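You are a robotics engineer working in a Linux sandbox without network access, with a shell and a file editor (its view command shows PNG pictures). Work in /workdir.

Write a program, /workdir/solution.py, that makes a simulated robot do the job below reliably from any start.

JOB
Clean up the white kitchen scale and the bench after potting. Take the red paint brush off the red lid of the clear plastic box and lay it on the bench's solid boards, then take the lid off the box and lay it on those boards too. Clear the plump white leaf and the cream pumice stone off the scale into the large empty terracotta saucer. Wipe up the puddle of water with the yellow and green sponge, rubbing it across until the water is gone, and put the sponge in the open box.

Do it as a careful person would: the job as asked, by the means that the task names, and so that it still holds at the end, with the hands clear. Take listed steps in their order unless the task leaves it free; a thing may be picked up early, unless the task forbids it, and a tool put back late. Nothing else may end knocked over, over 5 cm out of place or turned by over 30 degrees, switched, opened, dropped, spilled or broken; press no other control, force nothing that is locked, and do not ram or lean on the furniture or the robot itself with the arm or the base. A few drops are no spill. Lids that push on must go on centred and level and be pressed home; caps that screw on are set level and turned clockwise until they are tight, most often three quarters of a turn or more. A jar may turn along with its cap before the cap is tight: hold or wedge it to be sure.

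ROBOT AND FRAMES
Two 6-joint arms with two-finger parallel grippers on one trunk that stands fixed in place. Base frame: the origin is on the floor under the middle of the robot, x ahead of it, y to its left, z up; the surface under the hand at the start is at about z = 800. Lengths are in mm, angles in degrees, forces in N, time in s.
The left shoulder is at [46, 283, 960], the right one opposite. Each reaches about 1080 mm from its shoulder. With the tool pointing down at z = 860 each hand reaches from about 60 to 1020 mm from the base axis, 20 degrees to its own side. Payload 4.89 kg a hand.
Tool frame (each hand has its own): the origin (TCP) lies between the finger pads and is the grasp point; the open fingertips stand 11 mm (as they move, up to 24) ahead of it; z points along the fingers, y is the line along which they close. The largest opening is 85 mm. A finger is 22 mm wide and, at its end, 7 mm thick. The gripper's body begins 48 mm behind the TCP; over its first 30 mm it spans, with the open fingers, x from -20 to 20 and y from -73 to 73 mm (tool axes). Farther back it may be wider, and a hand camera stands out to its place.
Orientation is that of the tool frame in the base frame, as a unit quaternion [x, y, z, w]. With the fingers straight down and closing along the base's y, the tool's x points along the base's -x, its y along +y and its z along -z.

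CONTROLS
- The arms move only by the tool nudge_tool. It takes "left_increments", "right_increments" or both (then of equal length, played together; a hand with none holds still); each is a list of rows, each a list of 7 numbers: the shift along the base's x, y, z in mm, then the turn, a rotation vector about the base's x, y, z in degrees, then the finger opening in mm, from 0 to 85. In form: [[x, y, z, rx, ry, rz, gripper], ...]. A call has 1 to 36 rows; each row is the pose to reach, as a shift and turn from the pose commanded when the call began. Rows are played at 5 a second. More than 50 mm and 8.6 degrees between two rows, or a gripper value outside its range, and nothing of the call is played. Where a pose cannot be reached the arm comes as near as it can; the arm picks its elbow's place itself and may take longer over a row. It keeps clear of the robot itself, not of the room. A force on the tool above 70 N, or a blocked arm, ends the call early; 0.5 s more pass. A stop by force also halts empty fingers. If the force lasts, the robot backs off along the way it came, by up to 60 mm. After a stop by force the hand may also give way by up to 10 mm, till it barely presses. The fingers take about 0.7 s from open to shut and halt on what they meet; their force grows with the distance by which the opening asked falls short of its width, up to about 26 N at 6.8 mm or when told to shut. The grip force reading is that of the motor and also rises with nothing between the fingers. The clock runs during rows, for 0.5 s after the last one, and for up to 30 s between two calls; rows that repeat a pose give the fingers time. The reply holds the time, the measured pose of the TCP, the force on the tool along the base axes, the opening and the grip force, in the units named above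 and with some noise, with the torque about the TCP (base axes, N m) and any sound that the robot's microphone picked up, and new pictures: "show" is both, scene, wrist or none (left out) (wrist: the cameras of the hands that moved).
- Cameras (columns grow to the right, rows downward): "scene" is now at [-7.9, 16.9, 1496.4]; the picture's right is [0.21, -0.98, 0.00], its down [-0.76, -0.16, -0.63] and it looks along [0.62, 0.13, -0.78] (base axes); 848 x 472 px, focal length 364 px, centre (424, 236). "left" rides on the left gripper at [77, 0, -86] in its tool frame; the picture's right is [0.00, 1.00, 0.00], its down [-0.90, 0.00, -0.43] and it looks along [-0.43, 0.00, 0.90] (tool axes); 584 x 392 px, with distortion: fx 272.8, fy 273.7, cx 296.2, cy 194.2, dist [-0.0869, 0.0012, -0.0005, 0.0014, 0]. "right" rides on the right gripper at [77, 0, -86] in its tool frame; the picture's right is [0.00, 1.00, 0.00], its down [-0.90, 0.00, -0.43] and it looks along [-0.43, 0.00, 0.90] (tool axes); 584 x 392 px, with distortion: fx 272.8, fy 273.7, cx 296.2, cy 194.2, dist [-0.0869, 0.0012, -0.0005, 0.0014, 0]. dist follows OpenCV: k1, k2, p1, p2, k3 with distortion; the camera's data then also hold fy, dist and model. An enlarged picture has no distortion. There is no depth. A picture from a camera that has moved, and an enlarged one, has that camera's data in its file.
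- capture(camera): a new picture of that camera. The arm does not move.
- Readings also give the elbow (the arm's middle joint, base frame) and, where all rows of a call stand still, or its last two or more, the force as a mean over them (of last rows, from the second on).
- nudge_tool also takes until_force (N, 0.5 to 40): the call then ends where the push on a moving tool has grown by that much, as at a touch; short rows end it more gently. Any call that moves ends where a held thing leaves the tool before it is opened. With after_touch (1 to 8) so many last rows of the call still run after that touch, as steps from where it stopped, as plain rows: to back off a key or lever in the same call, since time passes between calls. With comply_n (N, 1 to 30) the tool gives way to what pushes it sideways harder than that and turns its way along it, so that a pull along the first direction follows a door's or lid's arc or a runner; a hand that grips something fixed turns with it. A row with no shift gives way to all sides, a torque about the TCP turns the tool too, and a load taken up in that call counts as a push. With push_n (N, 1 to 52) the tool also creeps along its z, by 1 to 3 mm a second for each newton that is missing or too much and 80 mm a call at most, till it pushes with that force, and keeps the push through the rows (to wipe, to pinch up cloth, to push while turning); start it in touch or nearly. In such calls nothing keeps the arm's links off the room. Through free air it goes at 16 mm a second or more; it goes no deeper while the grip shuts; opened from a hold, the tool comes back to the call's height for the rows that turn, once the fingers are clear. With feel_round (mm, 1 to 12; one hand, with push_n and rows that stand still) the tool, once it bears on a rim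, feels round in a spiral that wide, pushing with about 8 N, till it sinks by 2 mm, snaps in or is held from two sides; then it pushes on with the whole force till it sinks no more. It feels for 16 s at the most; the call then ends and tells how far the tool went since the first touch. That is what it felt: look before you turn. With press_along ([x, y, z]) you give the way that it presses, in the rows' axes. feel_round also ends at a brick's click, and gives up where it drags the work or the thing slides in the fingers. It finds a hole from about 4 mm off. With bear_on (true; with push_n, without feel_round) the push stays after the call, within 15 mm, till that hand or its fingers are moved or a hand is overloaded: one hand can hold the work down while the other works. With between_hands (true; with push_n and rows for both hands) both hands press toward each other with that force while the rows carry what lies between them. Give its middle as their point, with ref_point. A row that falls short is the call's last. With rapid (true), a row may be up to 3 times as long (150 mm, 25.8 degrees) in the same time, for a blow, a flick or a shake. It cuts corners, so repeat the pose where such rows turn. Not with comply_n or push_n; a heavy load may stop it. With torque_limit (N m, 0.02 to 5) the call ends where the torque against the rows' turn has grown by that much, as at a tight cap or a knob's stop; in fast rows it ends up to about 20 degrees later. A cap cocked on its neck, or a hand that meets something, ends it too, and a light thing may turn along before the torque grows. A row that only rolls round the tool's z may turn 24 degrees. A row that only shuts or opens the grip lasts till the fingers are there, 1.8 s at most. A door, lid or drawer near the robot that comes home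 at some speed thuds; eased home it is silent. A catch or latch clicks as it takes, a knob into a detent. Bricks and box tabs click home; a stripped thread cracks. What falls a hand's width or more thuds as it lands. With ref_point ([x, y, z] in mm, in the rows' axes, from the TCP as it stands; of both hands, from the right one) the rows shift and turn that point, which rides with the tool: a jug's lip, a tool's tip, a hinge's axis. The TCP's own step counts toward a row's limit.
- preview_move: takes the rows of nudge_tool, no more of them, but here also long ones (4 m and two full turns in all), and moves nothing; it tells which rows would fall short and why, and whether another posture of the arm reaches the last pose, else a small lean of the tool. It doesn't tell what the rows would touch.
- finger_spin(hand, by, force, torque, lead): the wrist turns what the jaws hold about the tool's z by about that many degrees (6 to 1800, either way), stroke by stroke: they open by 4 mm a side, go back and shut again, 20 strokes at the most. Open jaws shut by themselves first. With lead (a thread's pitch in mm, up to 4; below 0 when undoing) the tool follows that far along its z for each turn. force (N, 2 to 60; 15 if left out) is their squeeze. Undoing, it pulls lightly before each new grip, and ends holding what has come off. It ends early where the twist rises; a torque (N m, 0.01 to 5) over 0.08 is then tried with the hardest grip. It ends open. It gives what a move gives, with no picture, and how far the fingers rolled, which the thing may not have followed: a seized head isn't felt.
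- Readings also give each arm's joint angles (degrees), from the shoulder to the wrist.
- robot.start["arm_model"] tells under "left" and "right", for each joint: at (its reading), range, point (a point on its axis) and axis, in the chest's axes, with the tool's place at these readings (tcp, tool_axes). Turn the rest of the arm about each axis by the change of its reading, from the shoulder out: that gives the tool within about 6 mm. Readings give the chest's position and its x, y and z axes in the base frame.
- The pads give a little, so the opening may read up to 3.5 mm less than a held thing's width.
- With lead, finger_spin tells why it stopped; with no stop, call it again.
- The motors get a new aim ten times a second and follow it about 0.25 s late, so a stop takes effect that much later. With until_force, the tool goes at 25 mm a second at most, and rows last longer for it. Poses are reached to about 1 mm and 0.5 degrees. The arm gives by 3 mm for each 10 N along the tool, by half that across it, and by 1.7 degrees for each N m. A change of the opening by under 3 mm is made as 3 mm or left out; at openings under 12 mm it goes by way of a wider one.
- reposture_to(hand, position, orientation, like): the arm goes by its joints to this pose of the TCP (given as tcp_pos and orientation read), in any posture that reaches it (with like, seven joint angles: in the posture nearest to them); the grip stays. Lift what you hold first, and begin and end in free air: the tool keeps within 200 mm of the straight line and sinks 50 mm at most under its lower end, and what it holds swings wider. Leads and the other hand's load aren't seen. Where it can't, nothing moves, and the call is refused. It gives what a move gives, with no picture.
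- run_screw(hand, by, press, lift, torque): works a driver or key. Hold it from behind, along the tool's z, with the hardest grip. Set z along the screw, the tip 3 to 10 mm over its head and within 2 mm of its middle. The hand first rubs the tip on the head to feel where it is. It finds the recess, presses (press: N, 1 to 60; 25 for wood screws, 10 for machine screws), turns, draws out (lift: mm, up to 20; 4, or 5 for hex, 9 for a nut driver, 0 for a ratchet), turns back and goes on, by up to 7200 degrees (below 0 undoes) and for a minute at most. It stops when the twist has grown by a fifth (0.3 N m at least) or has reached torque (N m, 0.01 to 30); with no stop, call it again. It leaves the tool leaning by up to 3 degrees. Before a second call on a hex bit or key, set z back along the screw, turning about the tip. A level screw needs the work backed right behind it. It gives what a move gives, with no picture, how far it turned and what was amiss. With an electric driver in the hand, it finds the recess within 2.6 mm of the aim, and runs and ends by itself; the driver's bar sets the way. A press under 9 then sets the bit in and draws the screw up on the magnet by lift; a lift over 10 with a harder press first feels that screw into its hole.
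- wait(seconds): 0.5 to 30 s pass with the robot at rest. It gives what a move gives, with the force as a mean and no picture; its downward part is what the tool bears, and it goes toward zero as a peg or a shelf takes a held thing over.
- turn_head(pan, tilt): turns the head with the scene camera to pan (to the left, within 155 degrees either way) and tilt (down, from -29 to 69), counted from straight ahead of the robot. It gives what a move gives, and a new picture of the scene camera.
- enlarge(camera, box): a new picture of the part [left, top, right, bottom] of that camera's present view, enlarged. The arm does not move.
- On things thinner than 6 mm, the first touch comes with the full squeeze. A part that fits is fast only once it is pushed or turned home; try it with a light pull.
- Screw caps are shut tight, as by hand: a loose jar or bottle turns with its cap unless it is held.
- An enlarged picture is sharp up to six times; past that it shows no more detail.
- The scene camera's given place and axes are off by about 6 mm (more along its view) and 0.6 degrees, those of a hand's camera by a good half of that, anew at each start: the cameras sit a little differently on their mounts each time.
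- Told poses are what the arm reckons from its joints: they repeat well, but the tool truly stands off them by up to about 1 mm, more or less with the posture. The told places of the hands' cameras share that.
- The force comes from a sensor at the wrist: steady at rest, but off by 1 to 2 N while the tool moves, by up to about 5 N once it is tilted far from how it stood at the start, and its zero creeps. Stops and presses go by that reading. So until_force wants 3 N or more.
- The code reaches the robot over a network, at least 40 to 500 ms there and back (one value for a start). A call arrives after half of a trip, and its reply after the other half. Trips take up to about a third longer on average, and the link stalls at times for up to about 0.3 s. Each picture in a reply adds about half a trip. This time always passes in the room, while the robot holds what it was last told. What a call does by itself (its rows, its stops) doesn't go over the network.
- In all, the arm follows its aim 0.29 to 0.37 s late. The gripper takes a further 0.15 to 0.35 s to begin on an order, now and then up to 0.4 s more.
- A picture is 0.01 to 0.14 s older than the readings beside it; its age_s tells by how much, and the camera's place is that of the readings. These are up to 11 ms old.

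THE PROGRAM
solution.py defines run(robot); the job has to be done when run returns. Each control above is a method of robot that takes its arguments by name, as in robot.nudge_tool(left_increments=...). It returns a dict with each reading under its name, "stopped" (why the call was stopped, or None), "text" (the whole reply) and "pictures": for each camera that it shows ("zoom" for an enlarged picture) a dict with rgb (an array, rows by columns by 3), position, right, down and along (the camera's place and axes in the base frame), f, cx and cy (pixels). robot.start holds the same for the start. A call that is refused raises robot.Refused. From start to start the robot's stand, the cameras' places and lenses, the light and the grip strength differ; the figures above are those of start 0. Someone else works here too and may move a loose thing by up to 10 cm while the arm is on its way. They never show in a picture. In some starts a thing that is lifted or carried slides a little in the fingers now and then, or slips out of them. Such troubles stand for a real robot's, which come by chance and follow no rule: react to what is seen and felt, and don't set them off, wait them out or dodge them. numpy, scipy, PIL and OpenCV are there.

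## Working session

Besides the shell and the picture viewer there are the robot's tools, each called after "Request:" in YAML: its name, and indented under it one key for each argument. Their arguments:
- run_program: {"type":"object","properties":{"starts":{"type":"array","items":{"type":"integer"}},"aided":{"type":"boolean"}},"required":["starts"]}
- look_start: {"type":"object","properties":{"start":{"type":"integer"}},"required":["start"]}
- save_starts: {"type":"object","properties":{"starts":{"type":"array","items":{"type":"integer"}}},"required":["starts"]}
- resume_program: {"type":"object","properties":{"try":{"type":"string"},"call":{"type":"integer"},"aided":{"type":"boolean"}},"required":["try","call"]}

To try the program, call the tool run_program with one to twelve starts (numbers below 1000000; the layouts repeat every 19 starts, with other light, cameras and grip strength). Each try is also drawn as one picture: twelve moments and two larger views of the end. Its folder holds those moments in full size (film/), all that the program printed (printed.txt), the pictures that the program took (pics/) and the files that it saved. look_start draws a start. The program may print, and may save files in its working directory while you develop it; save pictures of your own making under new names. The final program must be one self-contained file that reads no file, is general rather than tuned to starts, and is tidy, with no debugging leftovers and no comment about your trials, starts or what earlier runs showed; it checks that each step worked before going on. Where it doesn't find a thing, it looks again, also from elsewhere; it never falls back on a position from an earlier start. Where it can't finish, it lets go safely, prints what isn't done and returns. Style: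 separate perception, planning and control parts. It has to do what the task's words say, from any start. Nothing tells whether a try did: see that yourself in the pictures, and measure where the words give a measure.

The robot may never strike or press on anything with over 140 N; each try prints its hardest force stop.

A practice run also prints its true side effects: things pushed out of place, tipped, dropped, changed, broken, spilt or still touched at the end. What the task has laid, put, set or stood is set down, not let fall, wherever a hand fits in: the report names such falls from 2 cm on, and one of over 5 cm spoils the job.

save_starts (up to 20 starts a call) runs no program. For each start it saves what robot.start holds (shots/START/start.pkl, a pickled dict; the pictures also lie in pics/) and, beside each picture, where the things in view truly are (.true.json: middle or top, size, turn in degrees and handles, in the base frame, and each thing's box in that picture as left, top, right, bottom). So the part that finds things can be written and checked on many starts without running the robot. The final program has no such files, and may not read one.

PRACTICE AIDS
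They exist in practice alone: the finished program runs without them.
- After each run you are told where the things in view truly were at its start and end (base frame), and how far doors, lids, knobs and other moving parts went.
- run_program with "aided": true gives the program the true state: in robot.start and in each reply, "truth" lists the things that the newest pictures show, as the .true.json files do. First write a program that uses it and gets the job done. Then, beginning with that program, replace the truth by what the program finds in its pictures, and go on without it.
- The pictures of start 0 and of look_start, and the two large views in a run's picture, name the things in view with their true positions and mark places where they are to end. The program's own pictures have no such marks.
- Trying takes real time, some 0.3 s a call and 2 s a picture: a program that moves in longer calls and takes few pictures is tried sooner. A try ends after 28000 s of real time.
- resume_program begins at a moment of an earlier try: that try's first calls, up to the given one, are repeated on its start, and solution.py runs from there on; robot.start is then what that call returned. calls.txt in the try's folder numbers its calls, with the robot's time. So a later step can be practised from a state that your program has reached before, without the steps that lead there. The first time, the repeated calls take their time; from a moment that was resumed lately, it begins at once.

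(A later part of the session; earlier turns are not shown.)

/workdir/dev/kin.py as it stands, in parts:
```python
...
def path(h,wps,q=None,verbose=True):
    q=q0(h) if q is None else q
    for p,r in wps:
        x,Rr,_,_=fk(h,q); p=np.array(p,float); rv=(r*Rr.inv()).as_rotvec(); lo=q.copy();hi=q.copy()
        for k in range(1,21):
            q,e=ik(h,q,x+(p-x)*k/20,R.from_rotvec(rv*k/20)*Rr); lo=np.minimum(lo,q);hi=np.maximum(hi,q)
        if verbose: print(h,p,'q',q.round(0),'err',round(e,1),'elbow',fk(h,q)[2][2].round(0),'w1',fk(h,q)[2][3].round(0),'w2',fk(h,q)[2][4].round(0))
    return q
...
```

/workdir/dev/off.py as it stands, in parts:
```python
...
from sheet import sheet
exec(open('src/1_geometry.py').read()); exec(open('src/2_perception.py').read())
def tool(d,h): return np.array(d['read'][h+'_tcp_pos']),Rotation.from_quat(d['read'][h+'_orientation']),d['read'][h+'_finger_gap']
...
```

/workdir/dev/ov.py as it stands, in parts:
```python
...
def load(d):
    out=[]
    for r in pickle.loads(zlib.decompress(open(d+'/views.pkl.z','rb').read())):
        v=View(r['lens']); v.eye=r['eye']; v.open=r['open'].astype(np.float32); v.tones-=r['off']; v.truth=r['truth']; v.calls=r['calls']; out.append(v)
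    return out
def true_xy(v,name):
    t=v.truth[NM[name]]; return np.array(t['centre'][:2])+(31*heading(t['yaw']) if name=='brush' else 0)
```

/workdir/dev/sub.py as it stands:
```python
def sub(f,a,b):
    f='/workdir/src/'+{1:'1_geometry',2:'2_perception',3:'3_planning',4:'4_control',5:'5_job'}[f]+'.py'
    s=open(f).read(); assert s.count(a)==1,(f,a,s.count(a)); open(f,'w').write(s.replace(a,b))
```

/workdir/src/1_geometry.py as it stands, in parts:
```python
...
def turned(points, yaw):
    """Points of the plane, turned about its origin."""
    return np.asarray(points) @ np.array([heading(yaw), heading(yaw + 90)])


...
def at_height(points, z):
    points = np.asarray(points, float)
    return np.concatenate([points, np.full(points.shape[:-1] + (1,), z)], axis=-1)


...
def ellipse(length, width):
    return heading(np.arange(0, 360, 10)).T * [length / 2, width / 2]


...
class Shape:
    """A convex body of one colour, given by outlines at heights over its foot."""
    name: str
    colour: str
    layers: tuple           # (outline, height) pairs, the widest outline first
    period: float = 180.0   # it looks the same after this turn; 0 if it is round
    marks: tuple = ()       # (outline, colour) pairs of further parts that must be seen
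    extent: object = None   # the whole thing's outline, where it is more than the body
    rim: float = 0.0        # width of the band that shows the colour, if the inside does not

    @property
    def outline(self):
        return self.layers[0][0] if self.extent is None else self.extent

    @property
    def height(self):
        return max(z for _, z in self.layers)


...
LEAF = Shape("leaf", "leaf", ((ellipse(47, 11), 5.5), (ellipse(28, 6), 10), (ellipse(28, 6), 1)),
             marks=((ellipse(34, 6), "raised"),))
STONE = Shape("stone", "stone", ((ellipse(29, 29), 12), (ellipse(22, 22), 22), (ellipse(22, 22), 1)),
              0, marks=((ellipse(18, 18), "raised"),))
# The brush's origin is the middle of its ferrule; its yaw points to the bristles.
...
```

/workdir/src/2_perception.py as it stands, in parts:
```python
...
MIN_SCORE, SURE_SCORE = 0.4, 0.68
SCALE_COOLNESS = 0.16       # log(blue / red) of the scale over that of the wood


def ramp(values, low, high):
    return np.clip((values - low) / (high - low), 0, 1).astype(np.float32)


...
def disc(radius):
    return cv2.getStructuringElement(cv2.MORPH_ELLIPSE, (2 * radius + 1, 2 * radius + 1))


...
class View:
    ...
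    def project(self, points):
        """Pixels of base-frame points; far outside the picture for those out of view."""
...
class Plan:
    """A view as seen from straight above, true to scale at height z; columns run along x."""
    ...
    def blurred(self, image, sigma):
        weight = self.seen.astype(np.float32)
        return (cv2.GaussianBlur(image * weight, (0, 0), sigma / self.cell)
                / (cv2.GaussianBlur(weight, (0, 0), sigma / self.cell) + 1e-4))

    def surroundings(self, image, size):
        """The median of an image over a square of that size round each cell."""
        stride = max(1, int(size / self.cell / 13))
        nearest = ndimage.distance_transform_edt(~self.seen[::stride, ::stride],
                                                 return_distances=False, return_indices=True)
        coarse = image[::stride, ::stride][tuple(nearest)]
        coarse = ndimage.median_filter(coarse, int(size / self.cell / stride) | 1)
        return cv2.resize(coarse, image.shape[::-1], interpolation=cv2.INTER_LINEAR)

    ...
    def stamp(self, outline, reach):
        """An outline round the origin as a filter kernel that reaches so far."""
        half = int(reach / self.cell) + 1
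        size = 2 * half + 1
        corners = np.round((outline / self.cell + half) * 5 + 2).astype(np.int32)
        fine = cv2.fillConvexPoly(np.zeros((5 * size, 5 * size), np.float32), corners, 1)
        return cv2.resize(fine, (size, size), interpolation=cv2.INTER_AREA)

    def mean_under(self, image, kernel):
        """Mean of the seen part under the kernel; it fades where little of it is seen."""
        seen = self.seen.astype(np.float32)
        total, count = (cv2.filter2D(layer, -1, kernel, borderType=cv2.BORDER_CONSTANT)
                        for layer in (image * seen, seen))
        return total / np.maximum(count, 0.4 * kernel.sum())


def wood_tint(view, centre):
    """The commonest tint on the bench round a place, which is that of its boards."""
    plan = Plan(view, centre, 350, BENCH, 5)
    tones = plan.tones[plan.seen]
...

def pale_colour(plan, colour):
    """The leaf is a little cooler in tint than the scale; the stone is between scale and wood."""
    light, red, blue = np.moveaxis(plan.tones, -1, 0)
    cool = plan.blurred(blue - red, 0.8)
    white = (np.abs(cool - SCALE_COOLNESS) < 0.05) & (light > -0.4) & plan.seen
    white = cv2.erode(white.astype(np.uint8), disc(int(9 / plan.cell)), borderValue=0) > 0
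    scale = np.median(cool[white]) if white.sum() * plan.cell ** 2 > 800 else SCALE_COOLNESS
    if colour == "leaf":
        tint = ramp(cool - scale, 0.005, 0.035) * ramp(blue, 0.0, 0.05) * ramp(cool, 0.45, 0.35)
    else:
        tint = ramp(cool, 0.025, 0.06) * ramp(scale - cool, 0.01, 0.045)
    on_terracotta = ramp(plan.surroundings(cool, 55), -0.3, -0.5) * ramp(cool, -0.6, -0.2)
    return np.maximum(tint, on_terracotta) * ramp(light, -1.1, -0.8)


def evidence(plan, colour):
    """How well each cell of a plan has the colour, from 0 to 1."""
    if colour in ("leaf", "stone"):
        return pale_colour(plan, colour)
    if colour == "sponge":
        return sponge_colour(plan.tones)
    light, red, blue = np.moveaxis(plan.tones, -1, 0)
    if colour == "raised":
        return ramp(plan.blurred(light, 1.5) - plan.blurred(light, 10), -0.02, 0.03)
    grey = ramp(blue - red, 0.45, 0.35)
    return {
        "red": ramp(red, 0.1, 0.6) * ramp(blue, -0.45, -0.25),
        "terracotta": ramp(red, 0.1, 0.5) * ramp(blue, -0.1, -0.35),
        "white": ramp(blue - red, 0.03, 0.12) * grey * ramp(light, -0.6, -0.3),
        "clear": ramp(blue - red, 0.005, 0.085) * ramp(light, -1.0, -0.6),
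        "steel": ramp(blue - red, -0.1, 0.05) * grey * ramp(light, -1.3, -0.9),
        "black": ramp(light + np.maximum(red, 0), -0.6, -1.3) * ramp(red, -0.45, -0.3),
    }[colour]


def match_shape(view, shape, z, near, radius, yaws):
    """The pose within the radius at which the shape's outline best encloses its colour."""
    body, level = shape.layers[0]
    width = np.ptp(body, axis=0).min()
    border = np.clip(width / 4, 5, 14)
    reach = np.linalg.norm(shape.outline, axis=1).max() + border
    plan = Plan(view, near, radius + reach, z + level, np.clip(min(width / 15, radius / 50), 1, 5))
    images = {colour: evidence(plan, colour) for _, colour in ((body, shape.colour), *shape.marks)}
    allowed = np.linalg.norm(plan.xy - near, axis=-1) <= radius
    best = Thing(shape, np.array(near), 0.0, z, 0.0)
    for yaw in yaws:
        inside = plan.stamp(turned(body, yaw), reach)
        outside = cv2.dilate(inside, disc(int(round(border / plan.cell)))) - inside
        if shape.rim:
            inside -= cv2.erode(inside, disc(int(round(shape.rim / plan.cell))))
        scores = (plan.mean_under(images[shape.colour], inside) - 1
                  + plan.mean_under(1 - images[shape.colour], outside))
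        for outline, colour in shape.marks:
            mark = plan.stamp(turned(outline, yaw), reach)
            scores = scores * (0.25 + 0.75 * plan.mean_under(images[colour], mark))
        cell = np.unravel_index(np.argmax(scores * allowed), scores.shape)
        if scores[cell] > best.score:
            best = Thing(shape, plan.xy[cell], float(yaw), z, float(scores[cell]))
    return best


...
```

```bash
cd /workdir; cat dev/mk.sh dev/wrap.py dev/x_slip.py dev/bench.py dev/ov.py dev/t9.py dev/set1 dev/sub.py; ls runs | tail -30
```

```text
#!/bin/sh
cat /workdir/src/[1-5]_*.py > /workdir/solution.py
[ "$1" = dev ] && cat /workdir/dev/wrap.py >> /workdir/solution.py
[ -n "$2" ] && cat /workdir/dev/$2.py >> /workdir/solution.py
python3 -m py_compile /workdir/solution.py; rm -rf /workdir/__pycache__


# ---- dev wrapper
import pickle as _pk, zlib as _zl, time as _tm, traceback as _tb
_run=run; _locate=locate; _fp=find_puddle; _LOG=open('log.txt','w'); _T={}; _DATA=[]
_N={'lid':'lid','box':'cuttings box','sponge':'sponge','standing sponge':'sponge','scale':'kitchen scale','saucer':'pot saucer','leaf':'cocoon plant leaf','stone':'pumice stone','brush':'paint brush'}
def _log(*a): print(*a,file=_LOG,flush=True)
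class _R:
    def __init__(s,r): s.r=r; s.start=r.start; s.Refused=r.Refused; s.n=0; s.note(r.start)
    def note(s,rep):
        for t in rep.get('truth') or []:
            n=t['name']
            if 'centre' not in t or (n=='lid' and t['size'][0]<100): continue
            if n in _T and n not in _N.values() and distance(_T[n]['centre'],t['centre'])>4: print('MOVED',n,_T[n]['centre'],t['centre'])
            if n in _T and distance(_T[n]['centre'],t['centre'])>4: _log('      true',n,_T[n]['centre'],'->',t['centre'],t.get('yaw'),t.get('tilt'))
            _T[n]=t
    def __getattr__(s,name):
        def f(**kw):
            s.n+=1
            rep=getattr(s.r,name)(**kw)
            ex=[x for x in rep['text'].split('\n') if not x.startswith(('clock','left_','right_','chest','head','left joints allow','right joints allow','truth'))]
            ex=' | '.join(ex).replace("the force on the tool changed by as much as was asked; the commanded pose now lies on the row's line, as far along as the tool got","TOUCH")[:200]
            if name=='nudge_tool':
                h='left' if 'left_increments' in kw else 'right'
                _log(s.n,'t%.0f'%rep['clock'],h[0],len(kw[h+'_increments']),np.round(rep[h+'_tcp_pos']),'gap',rep[h+'_finger_gap'],'gf',rep[h+'_gripper_force'],'F',rep[h+'_force'],ex)
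            elif name!='preview_move' or 'short' in ex[:40]: _log(s.n,name,ex[:60])
            s.note(rep); return rep
        return f
def locate(view,shape,heights,near,radius):
    t=_locate(view,shape,heights,near,radius); tr=_T.get(_N[shape.name]); e=''
    if t and tr:
        xy=np.array(tr['centre'][:2])+(31*heading(tr['yaw']) if shape is BRUSH else 0)
        e='err %s %.0f'%((t.xy-xy).round(1),wrapped(t.yaw-tr.get('yaw',0)+(90 if shape is SCALE else 0),shape.period or 1e-3))
    _log('   LOC',shape.name,'none' if t is None else '%s yaw %.0f z %.0f s %.2f'%(t.xy.round(),t.yaw,t.z,t.score),e)
    if not hasattr(view,'_id'):
        view._id=len(_DATA); _DATA.append(dict(lens=view.lens,eye=view.eye,open=view.open>0,off=(View(view.lens).tones-view.tones)[0,0],truth={k:dict(v) for k,v in _T.items()},calls=[]))
    _DATA[view._id]['calls'].append((shape.name,[heights],np.array(near),radius,t and (t.xy,t.yaw,t.z,t.score)))
    return t
def find_puddle(view,near,radius,things):
    p=_fp(view,near,radius,things); _log('   PUDDLE',p and (p.xy.round(),p.area)); return p
def run(robot):
    try: _run(_R(robot))
    finally: open('views.pkl.z','wb').write(_zl.compress(_pk.dumps(_DATA),1))

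# emulate one slip per thing
_play=Arm.play; _S={}
def _run2(robot,_r=_run):
    rng=np.random.default_rng(int(abs(robot.start['left_tcp_pos'][0]*10+robot.start['right_tcp_pos'][1]*1000))+SEED)
    for sh,(lo,hi) in {BRUSH:(20,110),LID:(10,100),LEAF:(60,150),STONE:(60,150),SPONGE:(0,1)}.items(): _S[sh]=dict(d=rng.uniform(lo,hi),p0=None)
    _S[SPONGE]['mode']=rng.choice(['first','look','box']); _S[SPONGE]['d']={'first':rng.uniform(10,150),'look':0,'box':rng.uniform(20,130)}[_S[SPONGE]['mode']]
    _r(robot)
SEED=0
_run=_run2
def play(self,steps,force):
    s=self.load and _S.get(self.load.shape)
    if s and not force and self.load.shape is SPONGE and s['mode']!='first':
        if s['mode']=='look' and steps[-1].pitch>13 or s['mode']=='box' and steps[-1].pitch>1: s=None
    if s and not force:
        if s['p0'] is None: s['p0']=self.pose.position[:2]
        ks=[k for k,p in enumerate(steps) if distance(p.position[:2],s['p0'])>s['d']+18]
        if s.get('mode')=='look': ks=[len(steps)-1]
        if ks:
            k=ks[0]; steps=steps[:k+2]; rows=self.rows(steps); key=list(rows)[0]
            for r in rows[key][max(0,k-2):]: r[6]=min(85,self.gap+(28 if self.load.shape is SPONGE else 10))
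            rows[key]+=[rows[key][-1]]*2
            self.reply=self.robot.nudge_tool(**rows); self.pose,self.rotation=self.measured(); self.opening=rows[key][-1][6]
            print('FAKE SLIP',self.load.shape.name,round(s['d']),s.get('mode',''),_T[_N[self.load.shape.name]]['centre'],_T[_N[self.load.shape.name]].get('tilt')); _log('FAKE SLIP')
            del _S[self.load.shape]; self.slipped=True; raise Setback('fake')
    return _play(self,steps,force)
Arm.play=play
"""positives and negatives for shapes on logged views"""
import sys,collections,multiprocessing as mp; sys.path.insert(0,'dev')
import ov; from ov import *
cv2.setNumThreads(1)
names=sys.argv[1].split(','); ov.MIN_SCORE=0.1
def zof(v,n):
    c=v.truth[NM[n]]['centre'][2]
    if n in('box','scale','saucer'): return 800.
    if n=='lid': return 851. if c>850 else 805.
    if n=='brush': return 868. if c>850 else 800.
    if n=='sponge': return 804. if c>818 else 800.
    c-={'leaf':5.5,'stone':11}[n]; return min((800.,804.,818.),key=lambda z:abs(z-c))
def work(d):
    out=[]
    for k,v in enumerate(load(d)):
        for n in {c[0] for c in v.calls}&set(names):
            if v.eye[2]>1300: continue
            near,rad=[(c[2],c[3]) for c in v.calls if c[0]==n][0]; xy=true_xy(v,n); z=zof(v,n); tr=v.truth[NM[n]]
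            if distance(xy,near)<min(rad,60):
                t=locate(v,SH[n],z,near,rad); out.append((n,'pos%d'%z,t.score if t else 0,distance(t.xy,xy) if t else 99,d,k))
            keep=v.open.copy(); m=np.zeros(keep.shape,np.uint8); th=Thing(SH[n],xy,tr.get('yaw',0)+(90 if n=='scale' else 0),z)
            pts=np.vstack([at_height(th.outline(6),zz) for zz in (z,th.top)]); cv2.fillConvexPoly(m,cv2.convexHull(v.project(pts).astype(np.int32)),1); v.open[m>0]=0
            t=locate(v,SH[n],z,near,130); v.open=keep
            out.append((n,'neg%d'%z,t.score if t else 0,0,d,k,t and t.xy.round()))
    return out
if __name__=='__main__':
    R=sum(mp.Pool().map(work,sys.argv[2:]),[]); G=collections.defaultdict(list)
    for r in R: G[r[:2]].append(r)
    for k,v in sorted(G.items()):
        s=np.array([r[2] for r in v]); e=np.array([r[3] for r in v])
        if k[1][0]=='p': w=v[s.argmin()]; print(k,len(v),'score',np.percentile(s,[0,5,20,50]).round(2),'err',np.percentile(e,[50,95,100]).round(1),w[4][5:],w[5])
        else: w=v[s.argmax()]; print(k,len(v),'score',np.percentile(s,[50,90,100]).round(2),w[4][5:],w[5],w[6])
"""offline views from run folders"""
import pickle,zlib,glob,sys
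src=''.join(open(f).read() for f in sorted(glob.glob('/workdir/src/[1-5]_*.py')))
exec(src,globals())
SH={s.name:s for s in (LID,BOX,SPONGE,SCALE,SAUCER,LEAF,STONE,BRUSH)}
NM={'lid':'lid','box':'cuttings box','sponge':'sponge','scale':'kitchen scale','saucer':'pot saucer','leaf':'cocoon plant leaf','stone':'pumice stone','brush':'paint brush'}
def load(d):
    out=[]
    for r in pickle.loads(zlib.decompress(open(d+'/views.pkl.z','rb').read())):
        v=View(r['lens']); v.eye=r['eye']; v.open=r['open'].astype(np.float32); v.tones-=r['off']; v.truth=r['truth']; v.calls=r['calls']; out.append(v)
    return out
def true_xy(v,name):
    t=v.truth[NM[name]]; return np.array(t['centre'][:2])+(31*heading(t['yaw']) if name=='brush' else 0)
import sys; sys.path.insert(0,'dev')
from ov import *
rows=[]
for d in sys.argv[1:]:
    for v in load(d):
        for name,hs,near,rad,res in v.calls:
            if name in('leaf','stone') and res and res[2]==818 and res[3]<0.6 and len(rows)<6:
                p=Plan(v,res[0],60,824,0.5); px=v.project(at_height(p.xy,824)).astype(np.float32)
                rgb=cv2.remap(np.asarray(v.lens['rgb'])[...,::-1].copy(),px,None,cv2.INTER_LINEAR)
                p=Plan(v,res[0],60,824,1); up=lambda a:cv2.cvtColor(cv2.resize(np.clip(a*255,0,255).astype(np.uint8),rgb.shape[:2],interpolation=0),cv2.COLOR_GRAY2BGR)
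                cool=p.tones[...,2]-p.tones[...,1]
                ims=[rgb,up(evidence(p,name)),up(evidence(p,'raised')),up(cool*3*p.seen),up((p.tones[...,0]+.6)*p.seen)]
                cv2.putText(rgb,'%s %s %.2f'%(d[-10:],name,res[3]),(2,12),0,.4,(0,0,255)); rows.append(np.hstack(ims))
cv2.imwrite('viz/a.png',np.vstack(rows))
runs/019_start3 runs/019_start6 runs/019_start7 runs/019_start9 runs/019_start10 runs/019_start11 runs/019_start12 runs/019_start13 runs/019_start15 runs/019_start16 runs/018_start1 runs/018_start4 runs/018_start8 runs/022_start2 runs/022_start5 runs/022_start14
def sub(f,a,b):
    f='/workdir/src/'+{1:'1_geometry',2:'2_perception',3:'3_planning',4:'4_control',5:'5_job'}[f]+'.py'
    s=open(f).read(); assert s.count(a)==1,(f,a,s.count(a)); open(f,'w').write(s.replace(a,b))
018_start2
018_start3
018_start4
018_start5
018_start6
018_start7
018_start8
019_start10
019_start11
019_start12
019_start13
019_start14
019_start15
019_start16
019_start2
019_start3
019_start6
019_start7
019_start9
020_start6
021_start6
022_start14
022_start2
022_start5
023_start17
023_start18
023_start19
023_start20
023_start21
023_start22
```

```bash
cd /workdir; python3 dev/t9.py runs/019_start7 runs/019_start15 runs/022_start2 runs/019_start3 runs/019_start9 runs/019_start10; echo ok
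```

```text
ok
```

View /workdir/viz/a.png

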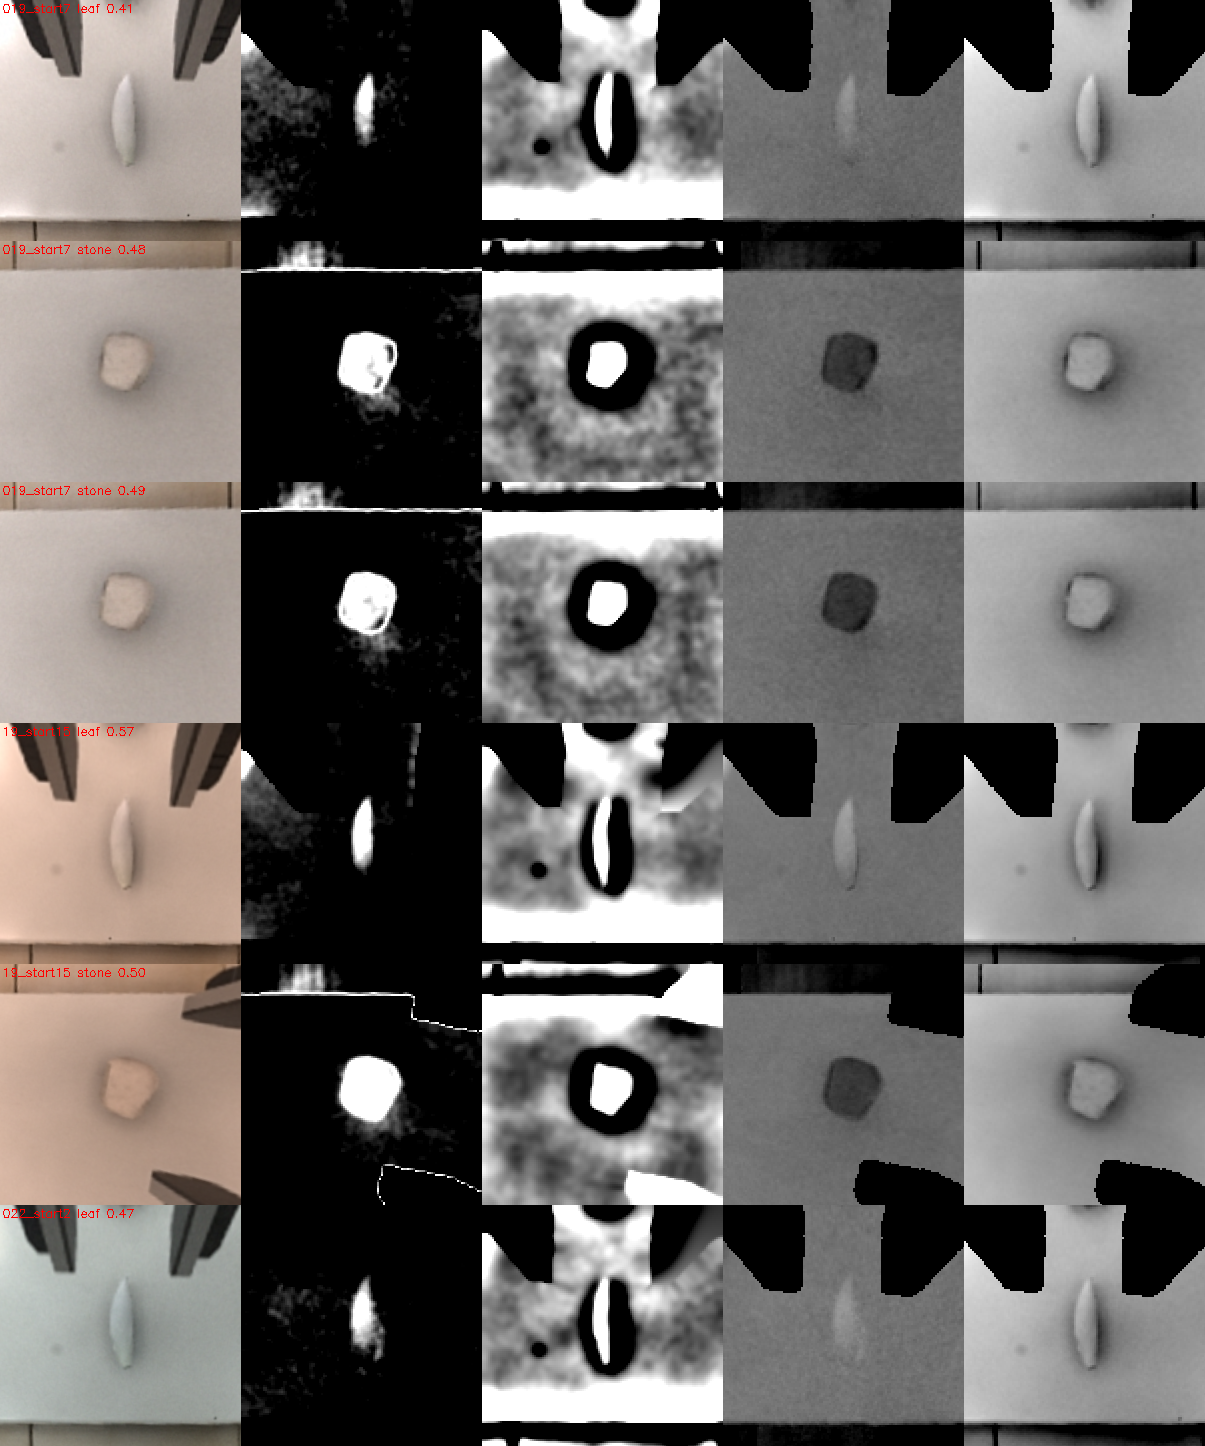

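```bash
cd /workdir; cat > dev/t10.py <<'E'
import sys; sys.path.insert(0,'dev')
from ov import *
rows=[]; C={}
for a in sys.argv[1:]:
    d,k,name,*xy=a.split(','); v=C.setdefault(d,None) or load('runs/'+d); C[d]=v; v=v[int(k)]
    c=np.array(xy,float) if xy else true_xy(v,name)
    p=Plan(v,c,70,824,0.6); px=v.project(at_height(p.xy,824)).astype(np.float32)
    rgb=cv2.remap(np.asarray(v.lens['rgb'])[...,::-1].copy(),px,None,cv2.INTER_LINEAR)
    p=Plan(v,c,150,824,1); up=lambda a:cv2.cvtColor(cv2.resize(np.clip(a[80:-80,80:-80]*255,0,255).astype(np.uint8),rgb.shape[:2],interpolation=0),cv2.COLOR_GRAY2BGR)
    cool=p.tones[...,2]-p.tones[...,1]
    ims=[rgb,up(evidence(p,name)*p.seen),up(evidence(p,'raised')*p.seen),up(cool*3*p.seen),up((p.tones[...,0]+.6)*p.seen)]
    cv2.putText(rgb,a,(2,12),0,.4,(0,0,255)); rows.append(np.hstack(ims))
cv2.imwrite('viz/a.png',np.vstack(rows))
E
python3 dev/t10.py 019_start7,23,stone 019_start15,14,leaf,629,211 022_start2,22,stone,571,85 022_start2,22,stone
```

```text
(no output)
```

View /workdir/viz/a.png

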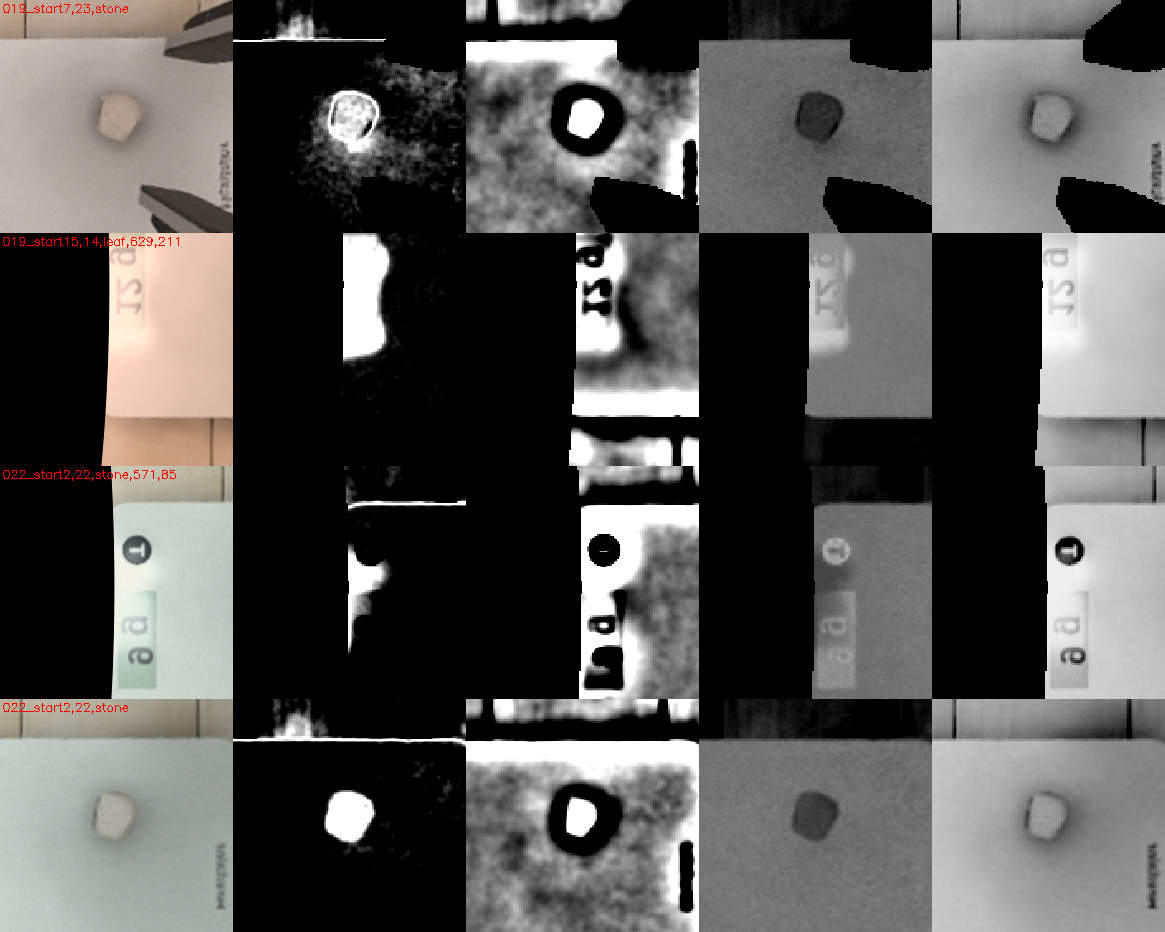

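```bash
cd /workdir; cp -r src src_v2; cat > /tmp/e.py <<'E'
import sys; sys.path.insert(0,'dev')
from sub import sub
sub(1,'''    rim: float = 0.0        # width of the band that shows the colour, if the inside does not
''','''    rim: float = 0.0        # width of the band that shows the colour, if the inside does not
    pale: bool = False      # its colour is faint, so the shade round it must be seen as well
''')
sub(1,'''             marks=((ellipse(34, 6), "raised"),))''','''             pale=True)''')
sub(1,'''              0, marks=((ellipse(18, 18), "raised"),))''','''              0, pale=True)''')
s=open('src/2_perception.py').read()
a=s.index('def pale_colour'); b=s.index('def evidence')
s=s[:a]+'''def pale_colour(plan, colour):
    """The leaf is a little cooler in tint than the scale; the stone is between scale and wood."""
    light, red, blue = np.moveaxis(plan.tones, -1, 0)
    cool = plan.blurred(blue - red, 0.8)
    ground = plan.surroundings(cool, 60)
    if colour == "leaf":
        tint = ramp(cool - ground, 0.005, 0.025) * ramp(cool, 0.06, 0.12) * ramp(cool, 0.45, 0.35)
    else:
        tint = ramp(np.abs(cool - ground), 0.015, 0.04) * ramp(cool, -0.03, 0.02) * ramp(cool, 0.19, 0.15)
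    on_terracotta = ramp(ground, -0.3, -0.5) * ramp(cool, -0.6, -0.2)
    return np.maximum(tint, on_terracotta) * ramp(light, -1.1, -0.8)


'''+s[b:]
s=s.replace('SCALE_COOLNESS = 0.16       # log(blue / red) of the scale over that of the wood\n','')
open('src/2_perception.py','w').write(s)
sub(2,'''    if colour == "raised":
        return ramp(plan.blurred(light, 1.5) - plan.blurred(light, 10), -0.02, 0.03)
''','')
sub(2,'''    allowed = np.linalg.norm(plan.xy - near, axis=-1) <= radius
''','''    light = plan.tones[..., 0]
    raised = ramp(plan.blurred(light, 1.5) - plan.blurred(light, 10), -0.04, 0.02)
    allowed = np.linalg.norm(plan.xy - near, axis=-1) <= radius
''')
sub(2,'''        scores = (plan.mean_under(images[shape.colour], inside) - 1
                  + plan.mean_under(1 - images[shape.colour], outside))
''','''        scores = plan.enclosure(images[shape.colour], inside, outside)
        if shape.pale:
            scores = np.sqrt(scores * ramp(plan.enclosure(raised, inside, outside), 0.1, 0.5))
''')
sub(2,'''        return total / np.maximum(count, 0.4 * kernel.sum())
''','''        return total / np.maximum(count, 0.4 * kernel.sum())

    def enclosure(self, image, inside, outside):
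        """1 where the image is full under the one kernel and empty under the other."""
        return np.maximum(self.mean_under(image, inside) + self.mean_under(1 - image, outside) - 1, 0)
''')
E
python3 /tmp/e.py; time python3 dev/bench.py leaf,stone $(cat dev/set1) runs/023_start1[789] runs/023_start2[012]
```

```text
('leaf', 'neg804') 16 score [0.23 0.45 0.6 ] 019_start13 19 [880. 320.]
('leaf', 'neg818') 34 score [0.48 0.59 0.74] 019_start3 14 [813.  95.]
('leaf', 'pos804') 16 score [0.92 0.92 0.92 0.92] err [1.5 2.1 2.3] 019_start13 19
('leaf', 'pos818') 34 score [0.63 0.71 0.81 0.86] err [1.4 2.9 3.2] 019_start7 16
('stone', 'neg804') 16 score [0.44 0.5  0.53] 018_start1 26 [763. 241.]
('stone', 'neg818') 49 score [0.   0.17 0.2 ] 019_start7 22 [800. 101.]
('stone', 'pos804') 16 score [0.88 0.9  0.92 0.94] err [2.4 3.5 3.8] 018_start4 26
('stone', 'pos818') 33 score [0.34 0.42 0.51 0.58] err [2.9 4.  5. ] 022_start2 22
real	3m14.552s
user	5m30.785s
sys	0m6.657s
```

```bash
cd /workdir; sed -i "s/up(evidence(p,'raised')\*p.seen)/up(ramp(p.blurred(p.tones[...,0],1.5)-p.blurred(p.tones[...,0],10),-.04,.02)*p.seen)/" dev/t10.py; python3 dev/t10.py 019_start3,14,leaf,813,95 019_start13,19,leaf,880,320 018_start1,26,stone,763,241 022_start2,22,stone 019_start7,23,stone 019_start7,16,leaf
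```

```text
(no output)
```

View /workdir/viz/a.png

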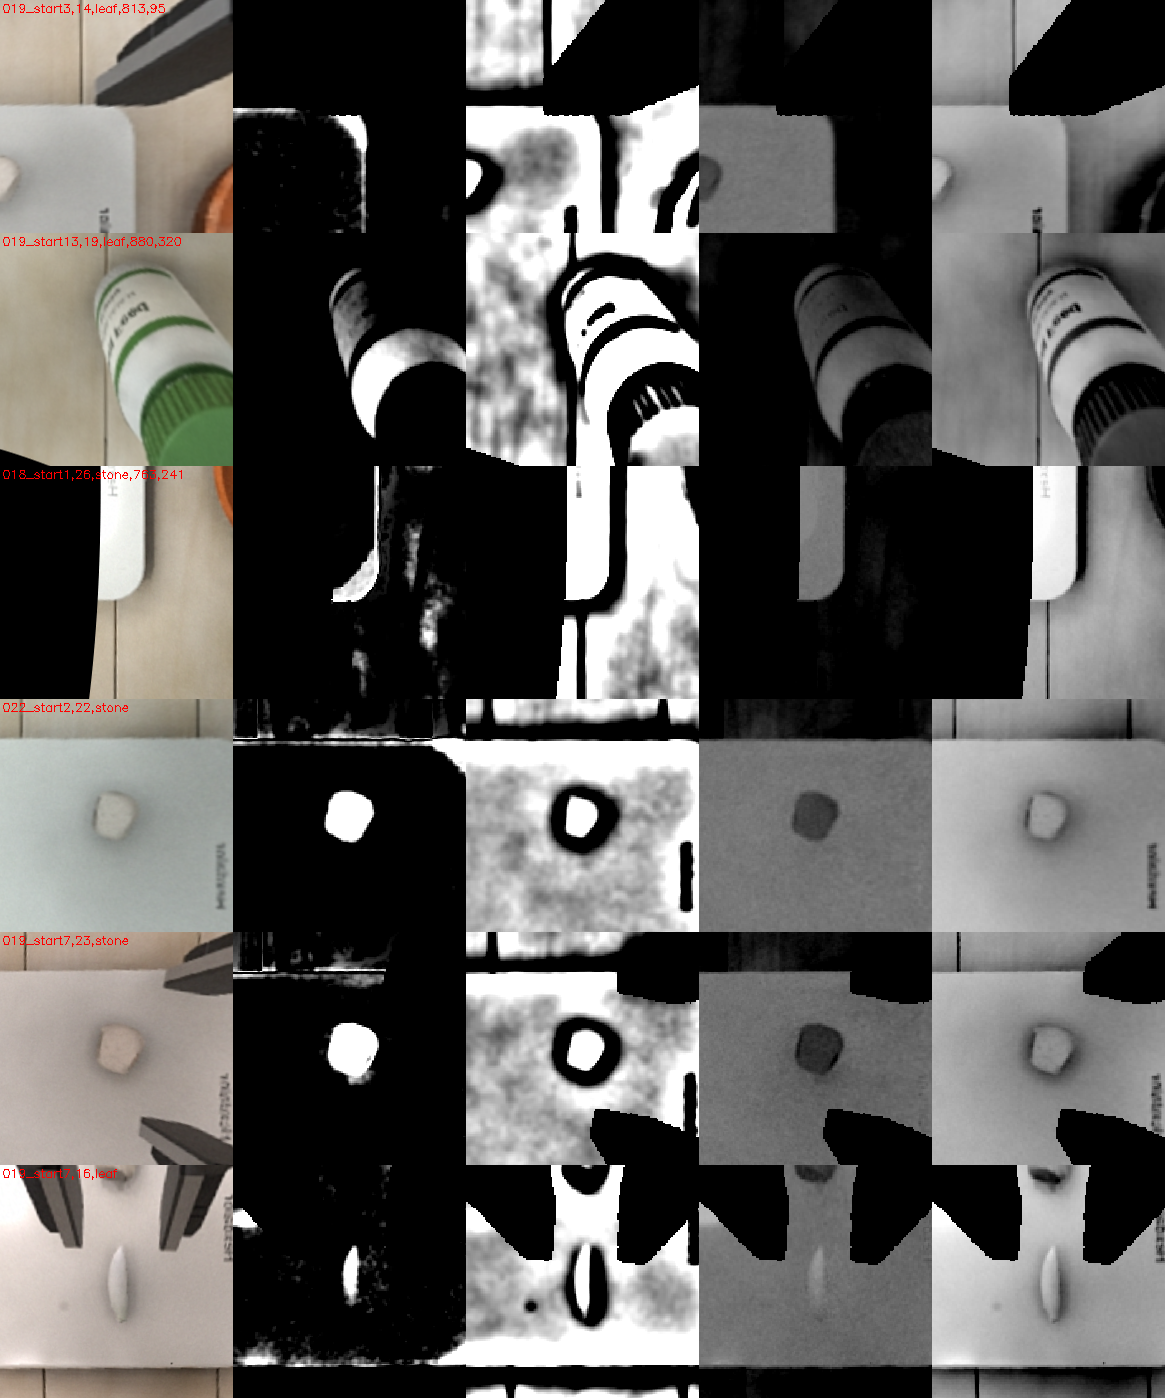

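```bash
cd /workdir; cat > /tmp/e.py <<'E'
import sys; sys.path.insert(0,'dev')
from sub import sub
s=open('src/2_perception.py').read()
a=s.index('def pale_colour'); b=s.index('def evidence')
s=s[:a]+'''def pale_colour(plan, colour):
    """The leaf is a little cooler in tint than the scale; the stone is between scale and wood."""
    light, red, blue = np.moveaxis(plan.tones, -1, 0)
    cool = plan.blurred(blue - red, 0.8)
    ground = plan.surroundings(cool, 60)
    broad = cv2.morphologyEx(plan.filled(cool), cv2.MORPH_OPEN, disc(int(17 / plan.cell)))
    cooler = cool - np.maximum(ground, broad + 0.01)
    if colour == "leaf":
        tint = ramp(cooler, 0.005, 0.025) * ramp(cool, 0.06, 0.12) * ramp(cool, 0.45, 0.35)
    else:
        tint = (ramp(np.maximum(cooler, ground - cool), 0.015, 0.04)
                * ramp(cool, -0.03, 0.02) * ramp(cool, 0.19, 0.15))
    on_terracotta = ramp(ground, -0.3, -0.5) * ramp(cool, -0.6, -0.2)
    near_print = cv2.dilate(ramp(-red - blue, 0.3, 0.5) * ramp(-red, 0.2, 0.3) * plan.seen,
                            disc(int(12 / plan.cell)))
    return np.maximum(tint, on_terracotta) * ramp(light, -1.1, -0.8) * (1 - near_print)


'''+s[b:]
open('src/2_perception.py','w').write(s)
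sub(2,'''    def surroundings(self, image, size):
        """The median of an image over a square of that size round each cell."""
        stride = max(1, int(size / self.cell / 13))
        nearest = ndimage.distance_transform_edt(~self.seen[::stride, ::stride],
                                                 return_distances=False, return_indices=True)
        coarse = image[::stride, ::stride][tuple(nearest)]
        coarse = ndimage.median_filter(coarse, int(size / self.cell / stride) | 1)
''','''    def filled(self, image):
        """An image in which each unseen cell repeats the nearest seen one."""
        return image[tuple(ndimage.distance_transform_edt(~self.seen, return_distances=False,
                                                          return_indices=True))]

    def surroundings(self, image, size):
        """The median of an image over a square of that size round each cell."""
        stride = max(1, int(size / self.cell / 13))
        coarse = self.filled(image)[::stride, ::stride]
        coarse = ndimage.median_filter(coarse, int(size / self.cell / stride) | 1)
''')
sub(2,'''            scores = np.sqrt(scores * ramp(plan.enclosure(raised, inside, outside), 0.1, 0.5))
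''','''            crown = plan.stamp(turned(shape.layers[1][0], yaw), reach)
            scores = np.sqrt(scores * ramp(plan.enclosure(raised, crown, outside), 0.15, 0.55))
''')
E
python3 /tmp/e.py; time python3 dev/bench.py leaf,stone $(cat dev/set1) runs/023_start1[789] runs/023_start2[012]
```

```text
('leaf', 'neg804') 16 score [0.   0.27 0.33] 019_start9 19 [884. 300.]
('leaf', 'neg818') 34 score [0.26 0.37 0.52] 019_start7 16 [743.  92.]
('leaf', 'pos804') 16 score [0.92 0.92 0.92 0.92] err [1.5 2.1 2.3] 019_start13 19
('leaf', 'pos818') 34 score [0.71 0.77 0.81 0.86] err [1.8 3.4 3.5] 019_start7 16
('stone', 'neg804') 16 score [0.   0.13 0.23] 022_start2 26 [910. 130.]
('stone', 'neg818') 49 score [0.   0.14 0.23] 019_start10 23 [566. 129.]
('stone', 'pos804') 16 score [0.88 0.9  0.92 0.94] err [2.4 3.5 3.8] 018_start4 26
('stone', 'pos818') 33 score [0.82 0.84 0.91 0.94] err [2.9 4.  4.9] 022_start2 22
real	3m31.546s
user	6m4.182s
sys	0m7.393s
```

```bash
cd /workdir; cat > /tmp/e.py <<'E'
import sys; sys.path.insert(0,'dev')
from sub import sub
sub(2,'''            scores = np.sqrt(scores * ramp(plan.enclosure(raised, crown, outside), 0.15, 0.55))
''','''            scores *= ramp(plan.enclosure(raised, crown, outside), 0.1, 0.5)
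''')
sub(2,'''            scores = scores * (0.25 + 0.75 * plan.mean_under(images[colour], mark))''','''            scores *= 0.25 + 0.75 * plan.mean_under(images[colour], mark)''')
E
python3 /tmp/e.py; sh dev/mk.sh dev x_slip
```

```text
(no output)
```

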